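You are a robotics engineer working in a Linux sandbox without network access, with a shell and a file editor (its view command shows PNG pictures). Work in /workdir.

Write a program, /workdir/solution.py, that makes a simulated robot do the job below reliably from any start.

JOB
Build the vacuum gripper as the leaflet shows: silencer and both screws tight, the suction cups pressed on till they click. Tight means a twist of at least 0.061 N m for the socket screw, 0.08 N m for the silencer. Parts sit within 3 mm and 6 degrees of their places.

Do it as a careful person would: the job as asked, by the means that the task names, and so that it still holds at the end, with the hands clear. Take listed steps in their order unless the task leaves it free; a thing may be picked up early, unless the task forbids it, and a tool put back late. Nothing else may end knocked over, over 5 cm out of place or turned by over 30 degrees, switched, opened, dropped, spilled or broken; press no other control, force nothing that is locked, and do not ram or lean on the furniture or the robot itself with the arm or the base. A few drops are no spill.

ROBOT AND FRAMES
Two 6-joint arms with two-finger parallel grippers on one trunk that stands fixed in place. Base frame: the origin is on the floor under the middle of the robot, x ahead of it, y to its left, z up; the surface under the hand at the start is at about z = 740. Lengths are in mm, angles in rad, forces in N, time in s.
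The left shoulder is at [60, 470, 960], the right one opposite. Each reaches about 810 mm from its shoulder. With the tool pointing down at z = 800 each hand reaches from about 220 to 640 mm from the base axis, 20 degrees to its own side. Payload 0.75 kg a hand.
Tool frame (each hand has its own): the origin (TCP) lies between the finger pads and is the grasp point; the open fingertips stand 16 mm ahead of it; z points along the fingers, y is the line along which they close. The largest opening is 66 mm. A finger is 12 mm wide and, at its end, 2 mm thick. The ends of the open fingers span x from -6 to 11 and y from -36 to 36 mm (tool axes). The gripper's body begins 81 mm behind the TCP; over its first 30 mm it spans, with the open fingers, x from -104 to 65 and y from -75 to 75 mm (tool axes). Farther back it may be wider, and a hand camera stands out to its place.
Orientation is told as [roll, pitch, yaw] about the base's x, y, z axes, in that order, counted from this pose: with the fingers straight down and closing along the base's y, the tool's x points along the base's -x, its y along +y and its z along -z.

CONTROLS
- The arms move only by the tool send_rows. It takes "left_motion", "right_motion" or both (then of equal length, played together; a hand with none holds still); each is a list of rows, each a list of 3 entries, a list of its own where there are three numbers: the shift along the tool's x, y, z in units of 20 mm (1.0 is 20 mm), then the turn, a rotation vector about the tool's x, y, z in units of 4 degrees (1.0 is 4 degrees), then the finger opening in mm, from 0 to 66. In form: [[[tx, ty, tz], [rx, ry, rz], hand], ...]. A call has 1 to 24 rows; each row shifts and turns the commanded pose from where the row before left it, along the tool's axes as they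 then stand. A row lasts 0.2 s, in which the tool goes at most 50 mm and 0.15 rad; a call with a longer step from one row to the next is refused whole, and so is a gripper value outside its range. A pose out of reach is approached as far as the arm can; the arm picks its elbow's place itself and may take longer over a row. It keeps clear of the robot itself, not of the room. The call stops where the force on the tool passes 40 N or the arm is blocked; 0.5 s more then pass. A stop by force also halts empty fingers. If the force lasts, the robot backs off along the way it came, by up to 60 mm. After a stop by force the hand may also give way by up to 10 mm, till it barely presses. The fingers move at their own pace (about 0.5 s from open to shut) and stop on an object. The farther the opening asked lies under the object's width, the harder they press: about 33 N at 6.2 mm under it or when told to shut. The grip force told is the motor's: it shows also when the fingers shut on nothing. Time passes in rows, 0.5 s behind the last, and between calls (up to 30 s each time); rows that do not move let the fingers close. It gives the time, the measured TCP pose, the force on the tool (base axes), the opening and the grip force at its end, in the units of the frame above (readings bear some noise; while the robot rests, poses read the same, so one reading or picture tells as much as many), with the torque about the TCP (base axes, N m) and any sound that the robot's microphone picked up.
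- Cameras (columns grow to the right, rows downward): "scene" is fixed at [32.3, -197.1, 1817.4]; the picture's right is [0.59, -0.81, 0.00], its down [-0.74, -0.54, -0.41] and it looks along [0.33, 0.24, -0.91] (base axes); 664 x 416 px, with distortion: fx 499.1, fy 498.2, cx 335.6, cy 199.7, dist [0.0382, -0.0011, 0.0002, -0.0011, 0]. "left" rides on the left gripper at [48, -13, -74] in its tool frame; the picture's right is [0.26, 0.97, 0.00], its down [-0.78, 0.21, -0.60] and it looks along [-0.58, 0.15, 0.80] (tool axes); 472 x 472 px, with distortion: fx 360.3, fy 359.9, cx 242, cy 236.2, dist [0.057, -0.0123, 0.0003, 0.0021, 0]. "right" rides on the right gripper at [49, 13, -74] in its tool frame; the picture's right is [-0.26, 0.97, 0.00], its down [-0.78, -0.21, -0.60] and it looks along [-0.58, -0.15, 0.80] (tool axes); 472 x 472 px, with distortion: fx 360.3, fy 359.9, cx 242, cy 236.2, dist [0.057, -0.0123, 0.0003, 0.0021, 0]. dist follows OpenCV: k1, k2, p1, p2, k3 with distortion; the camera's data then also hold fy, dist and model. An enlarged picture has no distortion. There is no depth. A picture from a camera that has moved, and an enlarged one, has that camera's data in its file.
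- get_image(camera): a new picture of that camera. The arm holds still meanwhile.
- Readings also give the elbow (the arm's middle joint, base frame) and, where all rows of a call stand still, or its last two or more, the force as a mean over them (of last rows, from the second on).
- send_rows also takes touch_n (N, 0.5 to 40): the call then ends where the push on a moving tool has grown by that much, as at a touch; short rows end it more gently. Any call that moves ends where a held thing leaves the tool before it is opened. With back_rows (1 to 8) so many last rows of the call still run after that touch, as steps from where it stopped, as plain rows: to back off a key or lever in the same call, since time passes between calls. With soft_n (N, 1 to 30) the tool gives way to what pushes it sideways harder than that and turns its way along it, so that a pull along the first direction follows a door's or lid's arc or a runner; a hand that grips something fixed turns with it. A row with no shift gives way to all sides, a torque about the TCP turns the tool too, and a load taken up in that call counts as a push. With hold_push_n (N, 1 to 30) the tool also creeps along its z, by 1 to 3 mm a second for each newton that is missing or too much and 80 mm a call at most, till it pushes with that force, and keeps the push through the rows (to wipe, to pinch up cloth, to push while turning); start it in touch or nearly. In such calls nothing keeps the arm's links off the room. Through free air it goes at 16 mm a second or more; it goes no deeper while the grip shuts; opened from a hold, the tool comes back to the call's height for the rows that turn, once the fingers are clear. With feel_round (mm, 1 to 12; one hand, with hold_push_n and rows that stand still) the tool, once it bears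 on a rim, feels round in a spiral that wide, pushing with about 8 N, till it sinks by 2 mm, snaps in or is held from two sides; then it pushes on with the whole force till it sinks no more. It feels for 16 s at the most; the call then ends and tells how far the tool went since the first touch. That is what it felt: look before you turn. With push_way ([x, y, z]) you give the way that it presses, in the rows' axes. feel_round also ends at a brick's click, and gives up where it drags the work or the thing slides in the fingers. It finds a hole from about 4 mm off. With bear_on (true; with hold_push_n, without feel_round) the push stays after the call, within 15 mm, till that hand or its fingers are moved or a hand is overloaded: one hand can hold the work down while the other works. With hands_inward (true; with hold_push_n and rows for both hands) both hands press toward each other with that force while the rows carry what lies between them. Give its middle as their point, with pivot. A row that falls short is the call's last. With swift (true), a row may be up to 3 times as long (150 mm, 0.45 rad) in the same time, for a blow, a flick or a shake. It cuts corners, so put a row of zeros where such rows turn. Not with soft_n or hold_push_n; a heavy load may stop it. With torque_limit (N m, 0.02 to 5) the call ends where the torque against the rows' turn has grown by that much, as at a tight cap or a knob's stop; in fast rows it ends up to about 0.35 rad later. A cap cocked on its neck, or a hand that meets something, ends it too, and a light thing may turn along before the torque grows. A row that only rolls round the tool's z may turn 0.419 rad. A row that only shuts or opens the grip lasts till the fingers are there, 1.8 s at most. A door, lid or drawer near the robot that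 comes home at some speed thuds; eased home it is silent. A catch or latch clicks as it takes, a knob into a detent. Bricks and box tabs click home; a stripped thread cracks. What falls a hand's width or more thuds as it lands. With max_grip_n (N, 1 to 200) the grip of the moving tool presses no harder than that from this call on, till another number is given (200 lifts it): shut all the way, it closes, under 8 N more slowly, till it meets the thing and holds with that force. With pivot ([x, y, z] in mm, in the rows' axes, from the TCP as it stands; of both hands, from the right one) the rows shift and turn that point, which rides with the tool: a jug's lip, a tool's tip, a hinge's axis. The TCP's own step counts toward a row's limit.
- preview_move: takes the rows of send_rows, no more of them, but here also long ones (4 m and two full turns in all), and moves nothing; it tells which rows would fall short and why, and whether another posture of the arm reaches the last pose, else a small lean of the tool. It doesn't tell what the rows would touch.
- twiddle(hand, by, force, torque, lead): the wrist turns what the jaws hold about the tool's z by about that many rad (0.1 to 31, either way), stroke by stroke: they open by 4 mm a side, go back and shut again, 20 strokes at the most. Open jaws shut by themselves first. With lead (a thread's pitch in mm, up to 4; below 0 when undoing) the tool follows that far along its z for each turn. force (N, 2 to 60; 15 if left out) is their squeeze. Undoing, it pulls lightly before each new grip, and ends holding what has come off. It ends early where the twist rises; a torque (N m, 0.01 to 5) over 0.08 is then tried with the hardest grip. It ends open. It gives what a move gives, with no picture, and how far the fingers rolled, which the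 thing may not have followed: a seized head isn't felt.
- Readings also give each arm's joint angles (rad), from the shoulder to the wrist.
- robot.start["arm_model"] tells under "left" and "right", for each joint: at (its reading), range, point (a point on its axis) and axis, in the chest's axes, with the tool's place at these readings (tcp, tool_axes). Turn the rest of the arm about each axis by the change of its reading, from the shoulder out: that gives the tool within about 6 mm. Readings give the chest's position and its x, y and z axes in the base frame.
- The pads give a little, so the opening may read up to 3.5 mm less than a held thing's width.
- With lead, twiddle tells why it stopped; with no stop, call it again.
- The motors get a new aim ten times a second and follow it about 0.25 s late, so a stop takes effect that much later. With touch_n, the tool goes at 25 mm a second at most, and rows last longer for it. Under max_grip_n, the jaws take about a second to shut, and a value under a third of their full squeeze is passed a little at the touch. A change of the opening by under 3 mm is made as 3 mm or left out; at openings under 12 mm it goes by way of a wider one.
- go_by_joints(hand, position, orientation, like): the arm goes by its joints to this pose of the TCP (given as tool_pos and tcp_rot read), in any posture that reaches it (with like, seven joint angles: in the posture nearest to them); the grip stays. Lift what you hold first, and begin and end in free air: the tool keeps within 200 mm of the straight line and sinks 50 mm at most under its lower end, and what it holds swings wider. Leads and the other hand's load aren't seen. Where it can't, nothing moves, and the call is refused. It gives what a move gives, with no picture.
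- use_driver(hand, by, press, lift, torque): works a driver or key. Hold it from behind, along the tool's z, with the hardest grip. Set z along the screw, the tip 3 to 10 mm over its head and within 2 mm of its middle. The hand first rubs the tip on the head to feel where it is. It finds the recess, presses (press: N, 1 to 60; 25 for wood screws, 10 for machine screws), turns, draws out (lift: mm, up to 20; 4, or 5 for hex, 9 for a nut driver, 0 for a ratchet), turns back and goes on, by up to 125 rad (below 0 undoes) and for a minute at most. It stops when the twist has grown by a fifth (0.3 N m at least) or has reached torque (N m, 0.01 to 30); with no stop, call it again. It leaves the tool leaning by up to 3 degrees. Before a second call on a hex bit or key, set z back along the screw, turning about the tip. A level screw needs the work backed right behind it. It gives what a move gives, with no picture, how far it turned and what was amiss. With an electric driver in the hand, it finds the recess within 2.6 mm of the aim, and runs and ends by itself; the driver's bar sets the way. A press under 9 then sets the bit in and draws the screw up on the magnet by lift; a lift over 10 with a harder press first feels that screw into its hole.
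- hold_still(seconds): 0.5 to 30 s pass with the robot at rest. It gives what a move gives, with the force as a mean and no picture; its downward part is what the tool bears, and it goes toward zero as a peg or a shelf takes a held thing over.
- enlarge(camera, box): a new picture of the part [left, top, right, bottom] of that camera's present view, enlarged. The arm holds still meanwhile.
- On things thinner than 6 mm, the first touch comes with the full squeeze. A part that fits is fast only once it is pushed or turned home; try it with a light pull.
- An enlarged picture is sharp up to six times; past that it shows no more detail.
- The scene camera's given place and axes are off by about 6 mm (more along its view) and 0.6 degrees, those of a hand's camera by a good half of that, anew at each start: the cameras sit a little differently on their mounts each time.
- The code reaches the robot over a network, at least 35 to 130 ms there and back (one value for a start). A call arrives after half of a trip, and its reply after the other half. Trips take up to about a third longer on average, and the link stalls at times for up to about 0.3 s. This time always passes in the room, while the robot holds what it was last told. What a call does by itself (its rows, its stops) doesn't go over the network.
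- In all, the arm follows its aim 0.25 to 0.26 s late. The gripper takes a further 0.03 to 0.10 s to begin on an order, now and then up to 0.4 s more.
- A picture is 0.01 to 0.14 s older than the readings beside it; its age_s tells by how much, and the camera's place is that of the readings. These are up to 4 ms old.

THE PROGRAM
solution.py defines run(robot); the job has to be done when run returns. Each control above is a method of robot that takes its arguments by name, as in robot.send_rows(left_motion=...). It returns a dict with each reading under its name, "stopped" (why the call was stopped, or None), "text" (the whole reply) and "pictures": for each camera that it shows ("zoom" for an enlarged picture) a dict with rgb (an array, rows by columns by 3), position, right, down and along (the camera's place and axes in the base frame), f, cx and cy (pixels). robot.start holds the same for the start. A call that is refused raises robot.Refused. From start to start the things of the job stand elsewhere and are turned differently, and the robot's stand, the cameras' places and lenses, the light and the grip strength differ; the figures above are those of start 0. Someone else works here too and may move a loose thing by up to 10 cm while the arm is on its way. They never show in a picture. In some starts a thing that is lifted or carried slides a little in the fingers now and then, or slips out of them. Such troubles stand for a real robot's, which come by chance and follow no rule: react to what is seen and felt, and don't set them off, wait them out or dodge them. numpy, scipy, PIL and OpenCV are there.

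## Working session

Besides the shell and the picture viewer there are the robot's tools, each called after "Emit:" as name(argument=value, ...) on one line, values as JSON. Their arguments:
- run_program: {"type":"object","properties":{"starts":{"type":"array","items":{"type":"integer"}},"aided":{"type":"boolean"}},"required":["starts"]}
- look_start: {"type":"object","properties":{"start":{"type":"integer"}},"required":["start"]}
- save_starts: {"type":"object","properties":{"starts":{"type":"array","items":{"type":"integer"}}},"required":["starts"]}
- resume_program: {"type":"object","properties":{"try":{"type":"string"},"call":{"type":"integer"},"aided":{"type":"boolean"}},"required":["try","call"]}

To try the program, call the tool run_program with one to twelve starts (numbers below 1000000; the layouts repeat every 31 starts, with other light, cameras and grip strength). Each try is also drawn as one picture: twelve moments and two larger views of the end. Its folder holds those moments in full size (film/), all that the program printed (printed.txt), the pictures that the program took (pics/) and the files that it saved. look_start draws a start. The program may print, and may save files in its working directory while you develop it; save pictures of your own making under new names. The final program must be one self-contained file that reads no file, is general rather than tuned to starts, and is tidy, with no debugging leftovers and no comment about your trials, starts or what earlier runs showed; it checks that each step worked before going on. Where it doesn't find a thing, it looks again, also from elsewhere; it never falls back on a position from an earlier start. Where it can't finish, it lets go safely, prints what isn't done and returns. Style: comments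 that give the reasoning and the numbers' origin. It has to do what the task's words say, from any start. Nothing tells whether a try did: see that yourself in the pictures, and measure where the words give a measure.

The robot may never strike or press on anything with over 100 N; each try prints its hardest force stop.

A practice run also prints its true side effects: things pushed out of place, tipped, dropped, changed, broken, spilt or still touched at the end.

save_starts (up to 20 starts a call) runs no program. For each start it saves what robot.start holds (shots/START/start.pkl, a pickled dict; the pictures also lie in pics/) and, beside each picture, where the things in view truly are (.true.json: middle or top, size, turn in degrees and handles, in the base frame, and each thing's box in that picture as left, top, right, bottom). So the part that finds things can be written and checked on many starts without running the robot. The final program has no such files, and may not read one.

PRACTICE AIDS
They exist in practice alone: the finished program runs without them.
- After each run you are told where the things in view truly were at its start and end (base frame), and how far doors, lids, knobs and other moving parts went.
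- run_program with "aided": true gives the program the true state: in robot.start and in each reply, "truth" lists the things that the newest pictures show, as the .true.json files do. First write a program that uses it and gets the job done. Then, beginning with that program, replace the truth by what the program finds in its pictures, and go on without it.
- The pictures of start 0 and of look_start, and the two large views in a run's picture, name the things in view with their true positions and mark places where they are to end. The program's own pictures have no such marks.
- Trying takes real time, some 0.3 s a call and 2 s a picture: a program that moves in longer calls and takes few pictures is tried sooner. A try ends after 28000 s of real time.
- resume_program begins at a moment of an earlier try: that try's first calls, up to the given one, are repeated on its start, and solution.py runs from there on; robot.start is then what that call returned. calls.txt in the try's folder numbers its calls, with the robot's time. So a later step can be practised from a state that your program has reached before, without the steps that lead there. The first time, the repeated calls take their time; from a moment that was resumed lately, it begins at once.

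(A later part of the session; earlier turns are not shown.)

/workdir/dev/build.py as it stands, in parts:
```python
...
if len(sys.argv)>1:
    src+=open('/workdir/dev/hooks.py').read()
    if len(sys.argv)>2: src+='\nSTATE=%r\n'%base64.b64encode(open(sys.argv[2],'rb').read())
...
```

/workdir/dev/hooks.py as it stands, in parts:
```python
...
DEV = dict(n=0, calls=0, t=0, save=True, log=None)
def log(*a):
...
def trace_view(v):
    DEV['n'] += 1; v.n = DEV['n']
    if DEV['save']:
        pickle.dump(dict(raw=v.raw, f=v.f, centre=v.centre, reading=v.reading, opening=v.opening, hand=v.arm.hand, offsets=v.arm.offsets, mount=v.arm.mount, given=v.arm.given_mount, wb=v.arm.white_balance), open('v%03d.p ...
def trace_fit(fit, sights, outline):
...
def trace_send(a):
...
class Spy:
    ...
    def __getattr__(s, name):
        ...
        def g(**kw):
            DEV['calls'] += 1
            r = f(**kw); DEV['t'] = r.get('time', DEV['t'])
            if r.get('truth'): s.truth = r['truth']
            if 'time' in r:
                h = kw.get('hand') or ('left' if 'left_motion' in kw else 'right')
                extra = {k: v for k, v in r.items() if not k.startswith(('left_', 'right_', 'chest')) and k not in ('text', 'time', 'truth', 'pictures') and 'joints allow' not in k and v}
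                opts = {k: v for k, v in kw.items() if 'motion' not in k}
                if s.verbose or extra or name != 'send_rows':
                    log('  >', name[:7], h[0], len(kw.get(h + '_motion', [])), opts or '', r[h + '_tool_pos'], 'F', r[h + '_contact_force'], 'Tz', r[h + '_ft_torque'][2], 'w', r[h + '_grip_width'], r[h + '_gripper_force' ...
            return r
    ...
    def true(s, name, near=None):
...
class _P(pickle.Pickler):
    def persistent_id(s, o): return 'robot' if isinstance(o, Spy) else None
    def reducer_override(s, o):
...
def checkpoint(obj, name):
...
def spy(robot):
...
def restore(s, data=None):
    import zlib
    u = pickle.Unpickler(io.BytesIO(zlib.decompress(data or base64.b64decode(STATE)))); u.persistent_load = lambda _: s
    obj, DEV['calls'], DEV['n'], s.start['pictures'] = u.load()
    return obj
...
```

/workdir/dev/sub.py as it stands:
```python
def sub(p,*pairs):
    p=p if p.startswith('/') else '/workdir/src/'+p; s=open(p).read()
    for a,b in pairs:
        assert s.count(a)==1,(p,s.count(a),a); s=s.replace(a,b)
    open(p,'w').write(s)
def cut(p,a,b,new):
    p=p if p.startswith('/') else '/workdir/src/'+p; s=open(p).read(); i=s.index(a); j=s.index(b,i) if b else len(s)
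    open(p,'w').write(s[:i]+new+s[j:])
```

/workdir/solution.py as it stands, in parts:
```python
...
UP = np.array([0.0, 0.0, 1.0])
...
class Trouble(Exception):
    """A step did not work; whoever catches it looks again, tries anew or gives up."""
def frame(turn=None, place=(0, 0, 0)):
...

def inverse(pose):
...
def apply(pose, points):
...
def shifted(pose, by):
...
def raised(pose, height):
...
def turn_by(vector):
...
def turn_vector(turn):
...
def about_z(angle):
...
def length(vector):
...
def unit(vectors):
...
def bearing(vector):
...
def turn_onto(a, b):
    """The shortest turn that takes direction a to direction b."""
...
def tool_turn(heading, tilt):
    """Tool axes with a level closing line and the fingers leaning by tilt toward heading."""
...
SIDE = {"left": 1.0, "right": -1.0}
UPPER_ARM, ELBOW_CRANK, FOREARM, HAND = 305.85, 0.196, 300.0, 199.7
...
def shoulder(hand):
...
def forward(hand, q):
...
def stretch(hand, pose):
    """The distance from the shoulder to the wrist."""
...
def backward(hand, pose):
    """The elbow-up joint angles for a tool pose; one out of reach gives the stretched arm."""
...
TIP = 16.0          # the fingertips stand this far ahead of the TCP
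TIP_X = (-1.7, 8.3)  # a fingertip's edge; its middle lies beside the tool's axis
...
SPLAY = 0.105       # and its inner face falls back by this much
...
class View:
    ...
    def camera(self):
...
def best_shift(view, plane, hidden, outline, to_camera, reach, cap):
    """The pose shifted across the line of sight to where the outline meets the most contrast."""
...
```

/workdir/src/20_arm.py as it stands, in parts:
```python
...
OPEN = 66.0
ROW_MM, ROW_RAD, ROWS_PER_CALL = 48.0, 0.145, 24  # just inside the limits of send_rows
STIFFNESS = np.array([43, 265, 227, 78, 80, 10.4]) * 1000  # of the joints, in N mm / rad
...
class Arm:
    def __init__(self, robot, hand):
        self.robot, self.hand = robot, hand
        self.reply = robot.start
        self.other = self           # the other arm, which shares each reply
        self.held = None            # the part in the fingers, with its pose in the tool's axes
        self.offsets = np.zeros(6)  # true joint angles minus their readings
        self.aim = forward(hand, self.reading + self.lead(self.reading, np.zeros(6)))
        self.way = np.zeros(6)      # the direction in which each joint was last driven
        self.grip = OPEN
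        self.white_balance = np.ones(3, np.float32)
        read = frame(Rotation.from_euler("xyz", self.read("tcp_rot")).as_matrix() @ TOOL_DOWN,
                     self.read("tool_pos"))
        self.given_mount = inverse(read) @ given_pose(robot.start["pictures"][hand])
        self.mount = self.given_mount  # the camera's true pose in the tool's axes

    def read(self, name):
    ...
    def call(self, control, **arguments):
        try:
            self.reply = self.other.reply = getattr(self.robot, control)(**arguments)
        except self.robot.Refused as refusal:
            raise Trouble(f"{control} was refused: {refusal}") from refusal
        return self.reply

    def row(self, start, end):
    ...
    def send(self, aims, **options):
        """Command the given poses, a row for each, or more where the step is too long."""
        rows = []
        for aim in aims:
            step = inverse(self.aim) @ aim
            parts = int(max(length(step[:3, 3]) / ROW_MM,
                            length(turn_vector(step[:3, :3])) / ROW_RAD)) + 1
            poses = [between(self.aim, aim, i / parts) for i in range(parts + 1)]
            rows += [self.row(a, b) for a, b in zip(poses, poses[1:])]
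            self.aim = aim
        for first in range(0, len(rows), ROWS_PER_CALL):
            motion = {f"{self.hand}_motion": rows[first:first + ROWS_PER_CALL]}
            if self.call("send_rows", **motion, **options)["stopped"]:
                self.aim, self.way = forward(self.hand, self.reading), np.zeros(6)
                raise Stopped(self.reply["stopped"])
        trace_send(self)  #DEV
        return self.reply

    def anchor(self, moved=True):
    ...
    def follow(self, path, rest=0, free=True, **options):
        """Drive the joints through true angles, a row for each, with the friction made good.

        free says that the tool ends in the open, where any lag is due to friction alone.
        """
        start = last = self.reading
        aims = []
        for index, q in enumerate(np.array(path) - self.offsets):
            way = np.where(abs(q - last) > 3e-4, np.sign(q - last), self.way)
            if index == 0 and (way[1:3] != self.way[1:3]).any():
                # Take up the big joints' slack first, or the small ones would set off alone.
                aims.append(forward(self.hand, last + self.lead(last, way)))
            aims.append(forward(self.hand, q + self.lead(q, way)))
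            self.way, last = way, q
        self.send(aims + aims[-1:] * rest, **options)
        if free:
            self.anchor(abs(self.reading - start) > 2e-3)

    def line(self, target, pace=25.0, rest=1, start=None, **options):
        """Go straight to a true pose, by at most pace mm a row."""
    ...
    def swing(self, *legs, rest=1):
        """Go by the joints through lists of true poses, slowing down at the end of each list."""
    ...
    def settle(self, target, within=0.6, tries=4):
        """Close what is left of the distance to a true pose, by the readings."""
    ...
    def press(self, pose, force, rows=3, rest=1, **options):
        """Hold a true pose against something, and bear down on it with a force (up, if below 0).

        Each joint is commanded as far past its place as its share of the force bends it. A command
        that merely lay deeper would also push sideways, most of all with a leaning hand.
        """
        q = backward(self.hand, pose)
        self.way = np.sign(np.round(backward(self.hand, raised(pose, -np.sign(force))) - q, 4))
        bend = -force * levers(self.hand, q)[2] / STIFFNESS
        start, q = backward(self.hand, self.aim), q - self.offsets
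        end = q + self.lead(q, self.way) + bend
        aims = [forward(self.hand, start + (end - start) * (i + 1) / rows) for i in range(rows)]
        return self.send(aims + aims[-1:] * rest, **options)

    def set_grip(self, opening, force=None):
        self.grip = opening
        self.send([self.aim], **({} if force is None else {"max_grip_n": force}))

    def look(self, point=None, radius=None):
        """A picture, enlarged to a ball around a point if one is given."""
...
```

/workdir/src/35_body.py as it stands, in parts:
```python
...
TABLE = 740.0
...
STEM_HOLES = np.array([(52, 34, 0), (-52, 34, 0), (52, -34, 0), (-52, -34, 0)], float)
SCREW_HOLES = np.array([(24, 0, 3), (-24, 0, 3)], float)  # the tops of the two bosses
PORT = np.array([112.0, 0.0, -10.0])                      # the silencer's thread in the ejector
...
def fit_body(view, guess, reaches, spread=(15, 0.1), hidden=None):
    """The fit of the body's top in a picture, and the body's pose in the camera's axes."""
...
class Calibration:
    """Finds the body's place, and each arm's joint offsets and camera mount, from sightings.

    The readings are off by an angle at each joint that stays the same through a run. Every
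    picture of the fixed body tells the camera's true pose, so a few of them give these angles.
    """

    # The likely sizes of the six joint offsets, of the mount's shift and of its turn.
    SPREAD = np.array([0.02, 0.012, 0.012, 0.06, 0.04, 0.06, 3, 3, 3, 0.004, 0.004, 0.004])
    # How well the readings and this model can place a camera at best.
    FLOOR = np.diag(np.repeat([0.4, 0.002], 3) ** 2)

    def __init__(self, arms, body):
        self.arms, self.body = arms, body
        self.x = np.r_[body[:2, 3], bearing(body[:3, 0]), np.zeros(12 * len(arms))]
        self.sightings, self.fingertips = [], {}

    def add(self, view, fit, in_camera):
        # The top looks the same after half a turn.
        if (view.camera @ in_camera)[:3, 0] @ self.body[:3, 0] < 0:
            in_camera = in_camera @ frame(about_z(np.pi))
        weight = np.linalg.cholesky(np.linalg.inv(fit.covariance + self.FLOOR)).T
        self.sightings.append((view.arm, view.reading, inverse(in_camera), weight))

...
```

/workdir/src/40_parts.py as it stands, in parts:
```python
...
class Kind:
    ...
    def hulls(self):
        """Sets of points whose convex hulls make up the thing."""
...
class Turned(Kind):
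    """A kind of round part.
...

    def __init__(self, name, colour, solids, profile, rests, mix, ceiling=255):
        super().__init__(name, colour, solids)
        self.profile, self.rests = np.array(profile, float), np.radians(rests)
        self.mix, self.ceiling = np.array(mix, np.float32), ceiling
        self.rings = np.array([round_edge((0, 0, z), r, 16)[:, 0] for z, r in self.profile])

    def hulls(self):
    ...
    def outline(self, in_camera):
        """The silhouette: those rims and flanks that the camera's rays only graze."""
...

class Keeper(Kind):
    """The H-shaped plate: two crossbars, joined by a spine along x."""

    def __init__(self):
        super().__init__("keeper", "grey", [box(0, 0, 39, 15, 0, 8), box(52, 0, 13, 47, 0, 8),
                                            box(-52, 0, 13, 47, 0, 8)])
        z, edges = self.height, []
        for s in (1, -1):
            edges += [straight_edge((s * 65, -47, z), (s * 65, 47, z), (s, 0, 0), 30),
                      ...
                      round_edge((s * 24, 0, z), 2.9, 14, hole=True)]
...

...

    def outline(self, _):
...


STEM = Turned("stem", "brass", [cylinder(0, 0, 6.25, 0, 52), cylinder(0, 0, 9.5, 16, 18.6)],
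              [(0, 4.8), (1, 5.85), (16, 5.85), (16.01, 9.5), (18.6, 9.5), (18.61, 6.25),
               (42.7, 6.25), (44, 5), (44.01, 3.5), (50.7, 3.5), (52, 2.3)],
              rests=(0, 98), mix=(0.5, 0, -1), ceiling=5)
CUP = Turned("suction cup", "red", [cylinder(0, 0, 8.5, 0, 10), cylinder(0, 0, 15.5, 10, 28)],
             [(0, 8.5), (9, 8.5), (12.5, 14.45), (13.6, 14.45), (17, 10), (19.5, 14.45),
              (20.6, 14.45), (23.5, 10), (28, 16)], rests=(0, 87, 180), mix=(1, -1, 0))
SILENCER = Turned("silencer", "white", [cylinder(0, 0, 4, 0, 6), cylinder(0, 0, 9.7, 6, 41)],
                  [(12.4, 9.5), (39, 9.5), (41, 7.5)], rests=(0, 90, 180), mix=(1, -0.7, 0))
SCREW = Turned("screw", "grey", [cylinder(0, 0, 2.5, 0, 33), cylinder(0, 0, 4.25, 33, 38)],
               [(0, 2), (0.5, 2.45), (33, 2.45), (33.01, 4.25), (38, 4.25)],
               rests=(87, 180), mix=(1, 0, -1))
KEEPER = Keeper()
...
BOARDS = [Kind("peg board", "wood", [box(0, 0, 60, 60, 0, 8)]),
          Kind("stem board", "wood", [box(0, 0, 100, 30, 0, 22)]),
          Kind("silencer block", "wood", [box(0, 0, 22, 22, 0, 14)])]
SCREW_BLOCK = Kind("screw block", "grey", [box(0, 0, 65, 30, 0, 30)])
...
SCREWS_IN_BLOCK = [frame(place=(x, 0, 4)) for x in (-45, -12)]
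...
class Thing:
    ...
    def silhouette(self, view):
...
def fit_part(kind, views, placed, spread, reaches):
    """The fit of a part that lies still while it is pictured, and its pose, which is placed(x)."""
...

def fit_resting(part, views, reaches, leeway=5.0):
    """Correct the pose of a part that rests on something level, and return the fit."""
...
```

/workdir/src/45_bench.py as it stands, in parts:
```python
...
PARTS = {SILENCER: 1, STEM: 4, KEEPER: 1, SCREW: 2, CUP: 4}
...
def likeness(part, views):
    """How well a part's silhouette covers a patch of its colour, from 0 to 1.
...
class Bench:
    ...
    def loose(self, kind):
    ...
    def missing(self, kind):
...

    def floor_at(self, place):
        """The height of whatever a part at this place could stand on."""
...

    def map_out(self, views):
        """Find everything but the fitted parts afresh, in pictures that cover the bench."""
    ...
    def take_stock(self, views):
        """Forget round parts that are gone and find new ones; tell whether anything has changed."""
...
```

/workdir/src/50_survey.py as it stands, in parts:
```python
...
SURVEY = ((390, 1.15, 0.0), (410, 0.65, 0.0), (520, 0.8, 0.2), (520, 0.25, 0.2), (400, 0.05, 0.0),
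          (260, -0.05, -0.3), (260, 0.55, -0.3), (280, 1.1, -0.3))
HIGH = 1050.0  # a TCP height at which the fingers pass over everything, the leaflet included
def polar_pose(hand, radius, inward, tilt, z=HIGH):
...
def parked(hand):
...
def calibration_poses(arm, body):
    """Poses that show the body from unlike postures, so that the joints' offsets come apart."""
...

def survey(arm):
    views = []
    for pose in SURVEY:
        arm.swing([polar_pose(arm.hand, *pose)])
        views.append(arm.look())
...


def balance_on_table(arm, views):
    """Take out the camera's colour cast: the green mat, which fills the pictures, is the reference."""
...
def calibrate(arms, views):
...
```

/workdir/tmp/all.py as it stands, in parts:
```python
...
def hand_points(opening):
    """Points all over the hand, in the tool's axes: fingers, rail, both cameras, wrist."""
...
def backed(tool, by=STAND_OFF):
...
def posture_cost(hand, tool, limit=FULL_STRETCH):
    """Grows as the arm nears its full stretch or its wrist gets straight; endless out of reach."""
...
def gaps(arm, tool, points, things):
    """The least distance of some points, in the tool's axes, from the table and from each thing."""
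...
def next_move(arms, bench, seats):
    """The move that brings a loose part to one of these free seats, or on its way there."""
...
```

```bash
cd /workdir; python3 - <<'E'
exec(open('/workdir/dev/sub.py').read())
sub('20_arm.py',('''    def set_grip(self, opening, force=None):
        self.grip = opening
        self.send([self.aim], **({} if force is None else {"max_grip_n": force}))
''','''    def set_grip(self, opening):
        self.grip = opening
        self.send([self.aim])

    def roll(self, *strokes):
        """For each (opening, angle), set the fingers and then turn the last joint alone.

        Returns the torque against a tightening turn at the end, in N m.
        """
        rows = []
        for opening, angle in strokes:
            steps = int(np.ceil(abs(angle) / ROLL_RAD))
            turns = [0.0] * (opening != self.grip) + [angle / max(steps, 1)] * steps
            self.grip = opening
            rows += [self.row(frame(), frame(about_z(turn))) for turn in turns]
            self.aim = self.aim @ frame(about_z(angle))
        self.play(rows)
        return -float(self.read("ft_torque") @ self.pose[:3, 2])
'''),('''            self.aim = aim
        for first''','''            self.aim = aim
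        self.play(rows, **options)

    def play(self, rows, **options):
        for first'''),('''        trace_send(self)  #DEV
        return self.reply
''','''        trace_send(self)  #DEV
'''),("        return self.send(aims + aims[-1:] * rest, **options)\n","        self.send(aims + aims[-1:] * rest, **options)\n"),
("ROW_MM, ROW_RAD, ROWS_PER_CALL = 48.0, 0.145, 24  # just inside the limits of send_rows","ROW_MM, ROW_RAD, ROLL_RAD, ROWS_PER_CALL = 48.0, 0.145, 0.41, 24  # inside the limits of send_rows"),
('''            raise Trouble(f"{control} was refused: {refusal}") from refusal
''','''            raise Trouble(f"{control} was refused: {refusal}") from refusal
        self.sounds += str(self.reply.get("heard") or "")
'''),('''        self.grip = OPEN
''','''        self.grip = OPEN
        self.sounds = ""            # what has been heard during this arm's moves
'''))
cut('40_parts.py','def fit_resting',None,'''def fit_resting(part, views, reaches, spread=(5, 5, 0.1)):
    """Correct the place and yaw of a part that rests on something level, and return the fit."""
    start, middle = shifted(part.pose, -part.middle), part.middle
    has_yaw = part.kind is KEEPER or abs(part.pose[2, 2]) < 0.9
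    fit, part.pose = fit_part(part.kind, views, lambda x: frame(about_z(x[3]), middle + x[:3]) @ start,
                              (*spread, 0.2 if has_yaw else 1e-6), reaches)
    return fit


''')
sub('40_parts.py',('''class Keeper(Kind):''','''class Steel(Turned):
    """A shiny part has no colour of its own; it only differs from its background."""

    def plane(self, view):
        colours = view.colours()
        background = np.median(colours[:, ~view.fingers], 1)
        return np.minimum(np.linalg.norm(colours - background[:, None, None], axis=0), self.ceiling)


class Keeper(Kind):'''),('SCREW = Turned("screw"','SCREW = Steel("screw"'),("rests=(87, 180), mix=(1, 0, -1))","rests=(87, 180), ceiling=50)"),("rests, mix, ceiling=255","rests, mix=None, ceiling=255"))
sub('50_survey.py',("arm.swing([polar_pose(arm.hand, *pose)])","arm.swing([polar_pose(arm.hand, radius, inward + aside, tilt)])"),("def survey(arm):","def survey(arm, aside=0.0):"),("for pose in SURVEY:","for radius, inward, tilt in SURVEY:"))
sub('35_body.py',('''    # How well the readings and this model can place a camera at best.
    FLOOR = np.diag(np.repeat([0.4, 0.002], 3) ** 2)
''',''),("        weight = np.linalg.cholesky(np.linalg.inv(fit.covariance + self.FLOOR)).T\n","""        # However sharp the edges, lens and arm are only known to about two parts in a thousand.
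        floor = np.diag(np.repeat([0.002 * length(in_camera[:3, 3]), 0.002], 3) ** 2)
        weight = np.linalg.cholesky(np.linalg.inv(fit.covariance + floor)).T
"""))
E
cat > src/70_handle.py <<'E'
# ---------------------------------------------------------------------------------------------
# Fetching a part
# ---------------------------------------------------------------------------------------------


class Moved(Trouble):
    """Things are no longer where they were seen."""


def climb(hand, pose, height):
    """Poses straight up from this one, drawn in toward the shoulder only where the reach ends."""
    poses, limit = [pose], max(stretch(hand, pose), 575)
    while pose[2, 3] < height - 1:
        pose = raised(pose, min(height - pose[2, 3], 40))
        while stretch(hand, pose) > limit + 4:
            wrist = apply(pose, -HAND * UP)
            pose = shifted(pose, 2 * unit((shoulder(hand) - wrist) * (1, 1, 0)))
        poses.append(pose)
    return poses


def travel(arm, bench, target, rest=1):
    """Go up, over and down to a pose in the open, at the lowest height that leaves room."""
    points = hand_points(round(max(arm.grip, arm.opening)))
    if arm.held:
        points = np.r_[points, apply(arm.held.pose, np.concatenate(arm.held.kind.hulls())[::5])]

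    def risk(height):
        up, down = climb(arm.hand, arm.pose, height), climb(arm.hand, target, height)[::-1]
        ends = [backward(arm.hand, pose) for pose in (up[-1], down[0])]
        room = min(gaps(arm, forward(arm.hand, q), points, bench.things).min() for q in np.linspace(*ends, 25))
        return max(35 - room, 0) + height / 100, [up, down[:1], down]

    _, legs = min(map(risk, (TABLE, 880, 930, 990, HIGH)), key=lambda route: route[0])
    arm.swing(*[leg for leg in legs if len(leg) > 1 or leg is legs[1]], rest=rest)


def park(arm, bench):
    if length(arm.pose[:3, 3] - parked(arm.hand)[:3, 3]) > 30:
        travel(arm, bench, parked(arm.hand), rest=0)


def locate(part, view):
    """Correct a resting part's pose by a close picture."""
    kind, before = part.kind, part.middle
    seen = inverse(view.camera) @ part.pose
    seen = best_shift(view, kind.plane(view), view.fingers, kind.outline(seen), seen, 7, 20)
    found = Thing(kind, view.camera @ seen)
    fit = fit_resting(found, [view], (5, 3, 2, 1, 0.6) if kind is KEEPER else (2, 1.2, 0.6), (3, 3, 3))
    score = 1 if kind is SCREW else likeness(found, [view])
    if kind is not KEEPER:
        # A small part's size tells its distance poorly; its height is known better than that.
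        ray, doubt = unit(found.middle - view.camera[:3, 3]), np.array([4, 4, 1.2])
        slide = (before - found.middle) @ (ray / doubt**2) / length(ray / doubt) ** 2
        found.pose = shifted(found.pose, slide * ray)
    log('locate', found.middle - before, fit.x, fit.count, '%.2f %.2f' % (fit.share, score))  #DEV
    if fit.share < 0.4 or score < 0.6 or length(found.middle - before) > 9:
        raise Moved(f"the {kind.name} is not where it was seen")
    part.pose = found.pose


def pick(bench, move):
    arm, part = move.arm, move.part
    hold = inverse(move.pick) @ part.pose
    park(arm.other, bench)
    arm.grip = move.grasp.opening
    travel(arm, bench, backed(move.pick))
    wide = arm.look()
    close = wide if part.kind is KEEPER else arm.look(part.middle, 32)
    if bench.take_stock([wide]):
        raise Moved("something has been moved")
    locate(part, close)
    tool = part.pose @ inverse(hold)
    arm.settle(backed(tool), within=2.0)
    arm.line(tool, pace=14)
    arm.settle(tool, within=0.8, tries=3)
    miss = apply(inverse(arm.pose), tool[:3, 3])
    log('at grasp', miss)  #DEV
    if length(miss) > 3.5:
        raise Trouble(f"the hand did not get to the {part.kind.name}")
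    arm.set_grip(0)
    log('width', arm.opening, arm.read('gripper_force'), apply(inverse(arm.pose), tool[:3, 3]))  #DEV
    if not 0.6 * move.grasp.width < arm.opening < move.grasp.width + 3:
        arm.set_grip(move.grasp.opening)
        raise Trouble(f"the fingers missed the {part.kind.name}")
    # The fingers have centred the part between them.
    arm.held = Thing(part.kind, shifted(hold, miss * (1, 0, 1)))
    bench.remove(part)
    arm.line(raised(arm.pose, STAND_OFF), pace=12)


def check_hold(arm, view):
    """Correct the held part's pose: it can slide between the pads and swivel about their normal."""
    kind, pad = arm.held.kind, np.array([PAD_X, 0, TIP - 6])
    start, tool = shifted(arm.held.pose, -pad), view.tool
    fit, pose = fit_part(kind, [view], lambda x: tool @ frame(turn_by(x[3:]), pad + x[:3]) @ start,
                         (0.7, 0.3, 0.7, 0.005, 0.02, 0.005), (4, 2.5, 1.5, 0.8))
    trace_hold(arm, fit, pose)  #DEV
    if fit.share > 0.5:
        arm.held.pose = inverse(tool) @ pose


def body_as_seen(bench, view):
    """The body's pose as this posture of the arm has it, which cancels what is left of its errors."""
    body, held = bench.body.pose, view.arm.held
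    covers = bench.fitted + ([Thing(held.kind, view.tool @ held.pose)] if held else [])
    hidden = np.any([thing.silhouette(view) for thing in covers] + [view.fingers], 0)
    fit, in_camera = fit_body(view, body, (4, 2, 1), (1.0, 0.001), hidden)
    log('body', fit.x * (1, 1, 1, 57, 57, 57), fit.count, '%.2f' % fit.share)  #DEV
    return view.camera @ in_camera if fit.count > 25 and fit.share > 0.55 else body


def holding_at(arm, goal, near):
    """The tool pose, close to near, that has the held part at goal."""
    held = near @ arm.held.pose
    if arm.held.kind is KEEPER:
        turn = goal[:3, :3] @ about_z(np.pi * (goal[:3, 0] @ held[:3, 0] < 0))
    else:
        turn = turn_onto(held[:3, 2], goal[:3, 2]) @ held[:3, :3]
    return frame(turn, goal[:3, 3]) @ inverse(arm.held.pose)


def bring_over(bench, move, height):
    """Carry the held part to that height above its goal, and see how it sits in the fingers now."""
    arm, kind = move.arm, move.part.kind
    travel(arm, bench, raised(holding_at(arm, move.goal.pose, move.put), height))
    if arm.opening < 0.5 * move.grasp.width:
        raise Trouble(f"the {kind.name} has slipped out of the fingers")
    wide = arm.look()
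    check_hold(arm, wide if kind is KEEPER else arm.look(apply(arm.pose, arm.held.middle), 30))
    return wide


def let_go(move):
    arm = move.arm
    arm.press(arm.pose, 0, rows=2, rest=0)
    arm.held = None
    arm.set_grip(move.grasp.opening)
    arm.line(backed(arm.pose), pace=14)


def set_down(bench, move):
    """Stand the held part on the mat, for another grasp."""
    bring_over(bench, move, 25)
    arm = move.arm
    tool = holding_at(arm, move.goal.pose, move.put)
    arm.line(raised(tool, 3), pace=10)
    arm.settle(raised(tool, 3), within=1.0)
    sink(arm, tool, 6, [2])
    part = Thing(move.part.kind, arm.pose @ arm.held.pose)
    part.pose = frame(move.goal.pose[:3, :3], (*part.pose[:2, 3], move.goal.pose[2, 3]))
    let_go(move)
    bench.others.append(part)


# ---------------------------------------------------------------------------------------------
# Fitting a part
# ---------------------------------------------------------------------------------------------


class Seating:
    """How a kind of part goes on the body.

    mouths are where its foot first meets the seats, in the body's axes. It is let go at one depth
    below that and then lies at another; forces are the pushes to try in turn where it sticks.
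    """

    def __init__(self, mouths, release, lies, forces):
        self.mouths, self.release, self.lies, self.forces = np.array(mouths), release, lies, forces


SEATINGS = {
    SILENCER: Seating([PORT], 3.5, 3.5, [3, 6]),
    STEM: Seating(STEM_HOLES, 16, 16, [3, 8, 14]),
    KEEPER: Seating([36 * UP], 33, 33, [3, 8]),  # over the stems' tips, down on the bosses
    SCREW: Seating(SCREW_HOLES + 8 * UP, 22, 28, [2, 5]),
    CUP: Seating(STEM_HOLES + 36 * UP, 8, 8, [3, 10, 17, 23, 28]),
}
# Where else to try when a part meets the rim: two rings about the aim.
SEARCH = [np.zeros(3)] + [radius * about_z(2 * np.pi * i / count)[:, 0]
                          for radius, count in ((1.3, 5), (2.6, 9)) for i in range(0, 2 * count, 2)]


def sink(arm, mouth, depth, forces):
    """Lower the tool from a pose in small steps, pushing harder where it sticks; return how far."""
    sunk = -3.0
    for force in forces:
        while True:
            before, step = sunk, 2.5 if sunk < 4 else 6
            arm.press(raised(mouth, -min(max(sunk, 0) + step, depth + 1)), force, rest=0)
            sunk = mouth[2, 3] - arm.pose[2, 3]
            log('  sink', force, arm.pose[:3, 3] - mouth[:3, 3], arm.read('contact_force'), arm.opening)  #DEV
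            if "snap" in arm.sounds or sunk > depth - 0.5 and arm.held.kind is not CUP:
                return sunk
            if sunk < before + 0.8:
                break
    return sunk


def insert(bench, move):
    """Put the held part in its seat and let go of it."""
    arm, kind = move.arm, move.part.kind
    seating = SEATINGS[kind]
    view = bring_over(bench, move, seating.release + 22)
    goal = body_as_seen(bench, view) @ inverse(bench.body.pose) @ move.goal.pose
    aim = raised(holding_at(arm, goal, arm.pose), seating.release)
    arm.sounds = ""
    for offset in SEARCH:
        mouth = shifted(aim, offset)
        arm.line(raised(mouth, 3), pace=10)
        arm.settle(raised(mouth, 3))
        trace_hover(arm, mouth, bench)  #DEV
        sunk = sink(arm, mouth, seating.release, seating.forces)
        if "snap" in arm.sounds if kind is CUP else sunk > 0.55 * seating.release:
            break
    else:
        raise Trouble(f"the {kind.name} did not go in")
    let_go(move)
    part = Thing(kind, raised(move.goal.pose, seating.release - seating.lies))
    trace_seated(arm, part, bench)  #DEV
    return part


# ---------------------------------------------------------------------------------------------
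# Tightening with the fingers, as the leaflet shows no tool
# ---------------------------------------------------------------------------------------------


class Thread:
    """A threaded part: how far it screws in, its head's width, where the fingertips go, and the
    twist in N m that it is to bear."""

    def __init__(self, travel, width, tips, twist):
        self.travel, self.width, self.tips, self.twist = travel, width, tips, twist


THREADS = {SILENCER: Thread(3.0, 19, 32, 0.08), SCREW: Thread(5.0, 8.5, 32.5, 0.061)}


def turning_pose(hand, spot, lean, opening, off_axis, roll):
    """A tool pose that leans away from the shoulder, with its lowest fingertip level with a spot.

    The spot lies off_axis along the tool's x; the tips keep that high while it rolls to either side.
    """
    turn = tool_turn(bearing(spot - shoulder(hand)), lean)
    tool = frame(turn, spot - turn @ (off_axis, 0, TIP))
    corners = [(x, side * opening / 2, TIP) for x in TIP_X for side in (1, -1)]
    return raised(tool, spot[2] - apply(tool @ frame(about_z(roll)), corners)[:, 2].min())


def tighten(arms, bench, part):
    """Turn a part stroke by stroke until the fingers slip on it with more than the asked twist."""
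    thread = THREADS[part.kind]
    opening, spot = thread.width + 7, apply(part.pose, UP * (thread.tips - thread.travel))
    cost, lean, arm = min(((posture_cost(arm.hand, turning_pose(arm.hand, spot, lean, opening, 0, 0), 592)
                            + 40 * lean, lean, arm) for arm in arms for lean in np.arange(0, 0.7, 0.01)),
                          key=lambda way: way[0])
    if np.isinf(cost):
        raise Trouble(f"the {part.kind.name} is out of reach")
    # As a leaning hand rolls, one finger rises and the other falls; their splay takes up only so much.
    widest = min(np.arcsin(min(SPLAY / max(np.sin(lean), 1e-3), 1)), 1.2)
    park(arm.other, bench)
    arm.grip = opening
    travel(arm, bench, backed(turning_pose(arm.hand, spot, lean, opening, 0, 0), 35))
    spot = apply(body_as_seen(bench, arm.look()) @ inverse(bench.body.pose), spot)
    idle = np.mean([arm.roll((opening, 0.08)) for _ in range(6)][1:])  # the wrist's own friction
    log('tighten', arm.hand, 'lean', lean, 'idle', idle)  #DEV

    turned, firm, near_home = 0.0, 0, False
    while firm < 2:
        if turned > 75:
            raise Trouble(f"the {part.kind.name} does not get tight")
        # Long strokes run it down. Short ones, with the head in the pads' middle, twist hardest.
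        half, off_axis = (0.25, PAD_X) if near_home else (widest, PAD_X * np.cos(widest))
        tool = turning_pose(arm.hand, spot, lean, opening, off_axis, half)
        start = tool @ frame(about_z(-half))
        miss = arm.pose[:3, 3] - tool[:3, 3]
        if length(miss[:2]) > 1.4 or abs(miss[2]) > 1.6:
            arm.roll((opening, turn_vector(arm.pose[:3, :3].T @ start[:3, :3])[2]))
            arm.line(raised(start, 3), pace=12)
            arm.settle(raised(start, 3))
            arm.line(start, pace=2, free=False)
            arm.press(arm.pose, 0, rows=1, rest=0)
            log('  took', arm.pose[:3, 3] - tool[:3, 3])  #DEV
        back = (opening, turn_vector(arm.pose[:3, :3].T @ start[:3, :3])[2])
        if near_home:
            twists = [arm.roll(back, (0, 0.18))] + [arm.roll((0, 0.08)) for _ in range(4)]
        else:
            twists = [arm.roll(back, (0, 2 * half))]
        twist, holds = np.mean(twists) - idle, arm.opening > 0.6 * thread.width
        turned += 2 * half
        firm = firm + 1 if near_home and holds and twist > thread.twist + 0.015 else 0
        trace_stroke(arm, part, tool, turned, twist)  #DEV
        near_home = twist > 0.04 or not holds
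    arm.set_grip(opening)
    arm.line(backed(arm.pose, 35), pace=14)
    part.pose = raised(part.pose, -thread.travel)


E
cat > src/80_job.py <<'E'
# ---------------------------------------------------------------------------------------------
# The job
# ---------------------------------------------------------------------------------------------


class Job:
    def __init__(self, robot):
        self.arms = left, right = [Arm(robot, hand) for hand in SIDE]
        left.other, right.other = right, left
        self.bench = None
        self.tight = []
        self.surveys = 0
        self.unsure = False  # whether things may have moved since the last look around

    def get_bearings(self):
        views = []
        self.arms[1].swing([parked("right")], rest=0)
        for arm in self.arms:
            own = survey(arm)
            arm.swing([parked(arm.hand)], rest=0)
            balance_on_table(arm, own)
            views += own
        self.bench = Bench(calibrate(self.arms, views).body)
        self.bench.map_out(views)

    def look_around(self):
        """Map the bench anew, each time from other places."""
        self.surveys += 1
        views = []
        for arm in self.arms:
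            park(arm, self.bench)
        for arm in self.arms:
            arm.grip = OPEN
            views += survey(arm, aside=0.15 * np.sin(2 * self.surveys))
            for pose in calibration_poses(arm, self.bench.body.pose):
                arm.swing([pose])
                views.append(arm.look())
            arm.swing([parked(arm.hand)], rest=0)
        self.bench.map_out(views)
        self.unsure = False

    def free_seats(self, kind):
        seating = SEATINGS[kind]
        seats = [Thing(kind, self.bench.body.pose @ frame(place=mouth - seating.release * UP))
                 for mouth in seating.mouths]
        return [seat for seat in seats if not any(part.kind is kind and length(part.middle - seat.middle) < 20
                                                  for part in self.bench.fitted)]

    def step(self):
        """Do the next thing in the leaflet's order; tell whether there was one."""
        bench = self.bench
        for kind in PARTS:
            if seats := self.free_seats(kind):
                if self.unsure or bench.missing(kind):
                    self.look_around()
                move = next_move(self.arms, bench, seats)
                pick(bench, move)
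                if move.goal in seats:
                    bench.fitted.append(insert(bench, move))
                else:
                    set_down(bench, move)
                return True
            for part in bench.fitted:
                if part.kind is kind and kind in THREADS and part not in self.tight:
                    tighten(self.arms, bench, part)
                    self.tight.append(part)
                    return True
        return False

    def back_off(self):
        for arm in self.arms:
            if arm.pose[2, 3] < 900:
                arm.held = None
                arm.set_grip(max(arm.grip, min(arm.opening + 14, OPEN)))
                arm.line(backed(arm.pose), pace=14)

    def work(self):
        troubles = 0
        while troubles < 5:
            try:
                trace_step(self)  #DEV
                if not self.step():
                    return
            except Trouble as trouble:
                log('TROUBLE', trouble)  #DEV
                troubles += 1
                self.unsure = True
                self.back_off()


def run(robot):
    job = Job(robot)
    job.get_bearings()
    job.work()
    for arm in job.arms:
        park(arm, job.bench)
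E
python3 - <<'E'
exec(open('/workdir/dev/sub.py').read())
sub('45_bench.py',('''    def floor_at(self''','''    def remove(self, part):
        """Note that a part has been picked up."""
        self.others.remove(part)
        for block in self.loose(SCREW_BLOCK):
            self.screws_in_block = [i for i in self.screws_in_block
                                    if length((block.pose @ SCREWS_IN_BLOCK[i] - part.pose)[:3, 3]) > 15]

    def floor_at(self'''))
sub('/workdir/dev/hooks.py',("def persistent_id(s, o): return 'robot' if isinstance(o, Spy) else None","def persistent_id(s, o): return 'robot' if isinstance(o, Spy) else o.name if isinstance(o, Kind) else None"),
("u.persistent_load = lambda _: s","u.persistent_load = lambda n: s if n == 'robot' else next(k for k in list(globals().values()) + BOARDS if isinstance(k, Kind) and k.name == n)"),
("            if r.get('truth'): s.truth = r['truth']\n","""            if r.get('truth'):
                s.truth = r['truth']; DEV['T'] = DEV.get('T', []) + [t for t in s.truth if not any(u['centre'] == t['centre'] for u in DEV.get('T', []))]
"""),("wb=v.arm.white_balance)","wb=v.arm.white_balance, truth=DEV['spy'].truth, held=v.arm.held and (v.arm.held.kind.name, v.arm.held.pose))"))
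E
cat >> dev/hooks.py <<'E'
TN = {'stem': 'brass stem', 'screw': 'socket screw'}
def true_of(kind, near):
    L = DEV['spy'].true(TN.get(kind.name, kind.name), near)
    return L and '%s t%s y%s' % (np.array(L[0]['centre']), L[0]['tilt'], L[0]['yaw'])
def trace_hold(arm, fit, pose):
    m = Thing(arm.held.kind, pose).middle
    log('hold', fit.x * (1, 1, 1, 57, 57, 57), fit.count, '%.2f' % fit.share, m, 't%.1f' % np.degrees(np.arccos(pose[2, 2])), true_of(arm.held.kind, m))
def trace_hover(arm, mouth, bench): log('hover', arm.pose[:3, 3] - mouth[:3, 3])
def trace_seated(arm, part, bench):
    arm.look(); arm.look(part.middle, 35); log('seated', part.middle, true_of(part.kind, part.middle))
def trace_stroke(arm, part, tool, turned, twist):
    if DEV['spy'].truth: arm.look(apply(arm.pose, (3, 0, 14)), 15)
    log('  stroke %.1f twist %.3f w %.1f' % (turned, twist, arm.opening), arm.pose[:3, 3] - tool[:3, 3], true_of(part.kind, part.middle))
def trace_step(job):
    if not DEV.get('first'): DEV['first'] = 1; pickle.dump((DEV.get('T'), list(range(1, DEV['n'] + 1))), open('truth.pkl', 'wb'))
    checkpoint(job, 'j')
E
cat > dev/x_full.py <<'E'
_run = run
def run(robot):
    robot = spy(robot)
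    try:
        if 'STATE' in globals():
            job = restore(robot); DEV['first'] = 1
            for a in job.arms: a.reply = robot.robot.start
            job.work()
        else: _run(robot)
    except Exception:
        import traceback; log(traceback.format_exc()); print('CRASH')
    log('END')
E
python3 dev/build.py dev/x_full.py && python3 -m pyflakes solution.py 2>&1 | head
```

```text
python3.13: No module named pyflakes
```

Emit:
run_program(starts=[0,5,4], aided=true)

```text
start 0: the program ran to its end; ended at 0 s after 0 calls; force stops 0; side effects: none; picture: runs/024_start0/film.png
truly, at the start (base frame, mm): brass stem middle [553.0, 286.0, 766.0], turned -51.0 degrees; brass stem middle [224.0, 187.0, 766.0], turned 107.0 degrees; brass stem middle [360.0, 11.0, 766.0], turned 155.0 degrees; brass stem middle [336.0, 332.0, 766.0], turned -69.0 degrees; keeper middle [440.0, 98.0, 756.0], turned -90.0 degrees; suction cup middle [299.0, 21.0, 754.0], turned -154.0 degrees; suction cup middle [307.0, -134.0, 754.0], turned 48.0 degrees; suction cup middle [328.0, -470.0, 754.0], turned -114.0 degrees; silencer middle [245.0, 46.0, 761.0], turned -133.0 degrees; silencer block middle [270.0, -200.0, 747.0], turned -90.0 degrees; stem board middle [310.0, 170.0, 751.0], turned -90.0 degrees; leaflet middle [638.0, -12.0, 873.0], turned -98.0 degrees; peg board middle [310.0, -360.0, 747.0], turned -90.0 degrees; hex driver middle [479.0, -428.0, 807.0], turned -91.0 degrees; screw block middle [480.0, -389.0, 755.0], turned -91.0 degrees
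truly, at the end (base frame, mm): brass stem middle [553.0, 286.0, 766.0], turned -51.0 degrees; brass stem middle [224.0, 187.0, 766.0], turned 107.0 degrees; brass stem middle [360.0, 11.0, 766.0], turned 155.0 degrees; brass stem middle [336.0, 332.0, 766.0], turned -69.0 degrees; keeper middle [440.0, 98.0, 756.0], turned -90.0 degrees; suction cup middle [299.0, 21.0, 754.0], turned -154.0 degrees; suction cup middle [307.0, -134.0, 754.0], turned 48.0 degrees; suction cup middle [328.0, -470.0, 754.0], turned -114.0 degrees; silencer middle [245.0, 46.0, 761.0], turned -133.0 degrees; silencer block middle [270.0, -200.0, 747.0], turned -90.0 degrees; stem board middle [310.0, 170.0, 751.0], turned -90.0 degrees; leaflet middle [638.0, -12.0, 873.0], turned -98.0 degrees; peg board middle [310.0, -360.0, 747.0], turned -90.0 degrees; hex driver middle [479.0, -428.0, 807.0], turned -91.0 degrees; screw block middle [480.0, -389.0, 755.0], turned -91.0 degrees
CRASH

start 5: the program ran to its end; ended at 0 s after 0 calls; force stops 0; side effects: none; picture: runs/024_start5/film.png
truly, at the start (base frame, mm): brass stem middle [277.0, 254.0, 766.0], turned 144.0 degrees; brass stem middle [636.0, 436.0, 766.0], turned -34.0 degrees; brass stem middle [331.0, 163.0, 766.0], turned -125.0 degrees; brass stem middle [325.0, 253.0, 748.0], turned -8.0 degrees; keeper middle [473.0, 384.0, 756.0], turned -75.0 degrees; suction cup middle [325.0, -14.0, 754.0], turned -172.0 degrees; suction cup middle [493.0, 247.0, 754.0], turned -30.0 degrees; suction cup middle [377.0, 223.0, 754.0], turned 15.0 degrees; suction cup middle [532.0, 21.0, 754.0], turned 175.0 degrees; socket screw middle [477.0, -84.0, 763.0], turned -91.0 degrees; socket screw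 middle [476.0, -117.0, 763.0], turned -91.0 degrees; silencer middle [550.0, -87.0, 761.0], turned 115.0 degrees; silencer block middle [320.0, 50.0, 747.0], turned -90.0 degrees; hex driver middle [474.0, -168.0, 807.0], turned -91.0 degrees; peg board middle [360.0, -110.0, 747.0], turned -90.0 degrees; stem board middle [324.0, 409.0, 751.0], turned -97.0 degrees
truly, at the end (base frame, mm): brass stem middle [277.0, 254.0, 766.0], turned 144.0 degrees; brass stem middle [636.0, 436.0, 766.0], turned -34.0 degrees; brass stem middle [331.0, 163.0, 766.0], turned -125.0 degrees; brass stem middle [325.0, 253.0, 748.0], turned -8.0 degrees; keeper middle [473.0, 384.0, 756.0], turned -75.0 degrees; suction cup middle [325.0, -14.0, 754.0], turned -172.0 degrees; suction cup middle [493.0, 247.0, 754.0], turned -30.0 degrees; suction cup middle [377.0, 223.0, 754.0], turned 15.0 degrees; suction cup middle [532.0, 21.0, 754.0], turned 175.0 degrees; socket screw middle [477.0, -84.0, 763.0], turned -91.0 degrees; socket screw middle [476.0, -117.0, 763.0], turned -91.0 degrees; silencer middle [550.0, -87.0, 761.0], turned 115.0 degrees; silencer block middle [320.0, 50.0, 747.0], turned -90.0 degrees; hex driver middle [474.0, -168.0, 807.0], turned -91.0 degrees; peg board middle [360.0, -110.0, 747.0], turned -90.0 degrees; stem board middle [324.0, 409.0, 751.0], turned -97.0 degrees
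CRASH

start 4: the program ran to its end; ended at 0 s after 0 calls; force stops 0; side effects: none; picture: runs/024_start4/film.png
truly, at the start (base frame, mm): brass stem middle [569.0, 348.0, 766.0], turned -65.0 degrees; brass stem middle [484.0, -165.0, 766.0], turned 175.0 degrees; brass stem middle [419.0, 61.0, 766.0], turned -138.0 degrees; brass stem middle [402.0, -60.0, 766.0], turned -165.0 degrees; keeper middle [659.0, 106.0, 756.0], turned -106.0 degrees; suction cup middle [374.0, -227.0, 754.0], turned -108.0 degrees; suction cup middle [553.0, -212.0, 754.0], turned -6.0 degrees; suction cup middle [622.0, -205.0, 754.0], turned 44.0 degrees; suction cup middle [652.0, -89.0, 754.0], turned -69.0 degrees; socket screw middle [605.0, -332.0, 763.0], turned -73.0 degrees; socket screw middle [614.0, -364.0, 763.0], turned -73.0 degrees; silencer middle [482.0, -423.0, 761.0], turned 113.0 degrees; silencer block middle [420.0, -150.0, 747.0], turned -90.0 degrees; peg board middle [460.0, -310.0, 747.0], turned -90.0 degrees; stem board middle [460.0, 220.0, 751.0], turned -90.0 degrees; hex driver middle [628.0, -412.0, 807.0], turned -73.0 degrees
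truly, at the end (base frame, mm): brass stem middle [569.0, 348.0, 766.0], turned -65.0 degrees; brass stem middle [484.0, -165.0, 766.0], turned 175.0 degrees; brass stem middle [419.0, 61.0, 766.0], turned -138.0 degrees; brass stem middle [402.0, -60.0, 766.0], turned -165.0 degrees; keeper middle [659.0, 106.0, 756.0], turned -106.0 degrees; suction cup middle [374.0, -227.0, 754.0], turned -108.0 degrees; suction cup middle [553.0, -212.0, 754.0], turned -6.0 degrees; suction cup middle [622.0, -205.0, 754.0], turned 44.0 degrees; suction cup middle [652.0, -89.0, 754.0], turned -69.0 degrees; socket screw middle [605.0, -332.0, 763.0], turned -73.0 degrees; socket screw middle [614.0, -364.0, 763.0], turned -73.0 degrees; silencer middle [482.0, -423.0, 761.0], turned 113.0 degrees; silencer block middle [420.0, -150.0, 747.0], turned -90.0 degrees; peg board middle [460.0, -310.0, 747.0], turned -90.0 degrees; stem board middle [460.0, 220.0, 751.0], turned -90.0 degrees; hex driver middle [628.0, -412.0, 807.0], turned -73.0 degrees
CRASH
```

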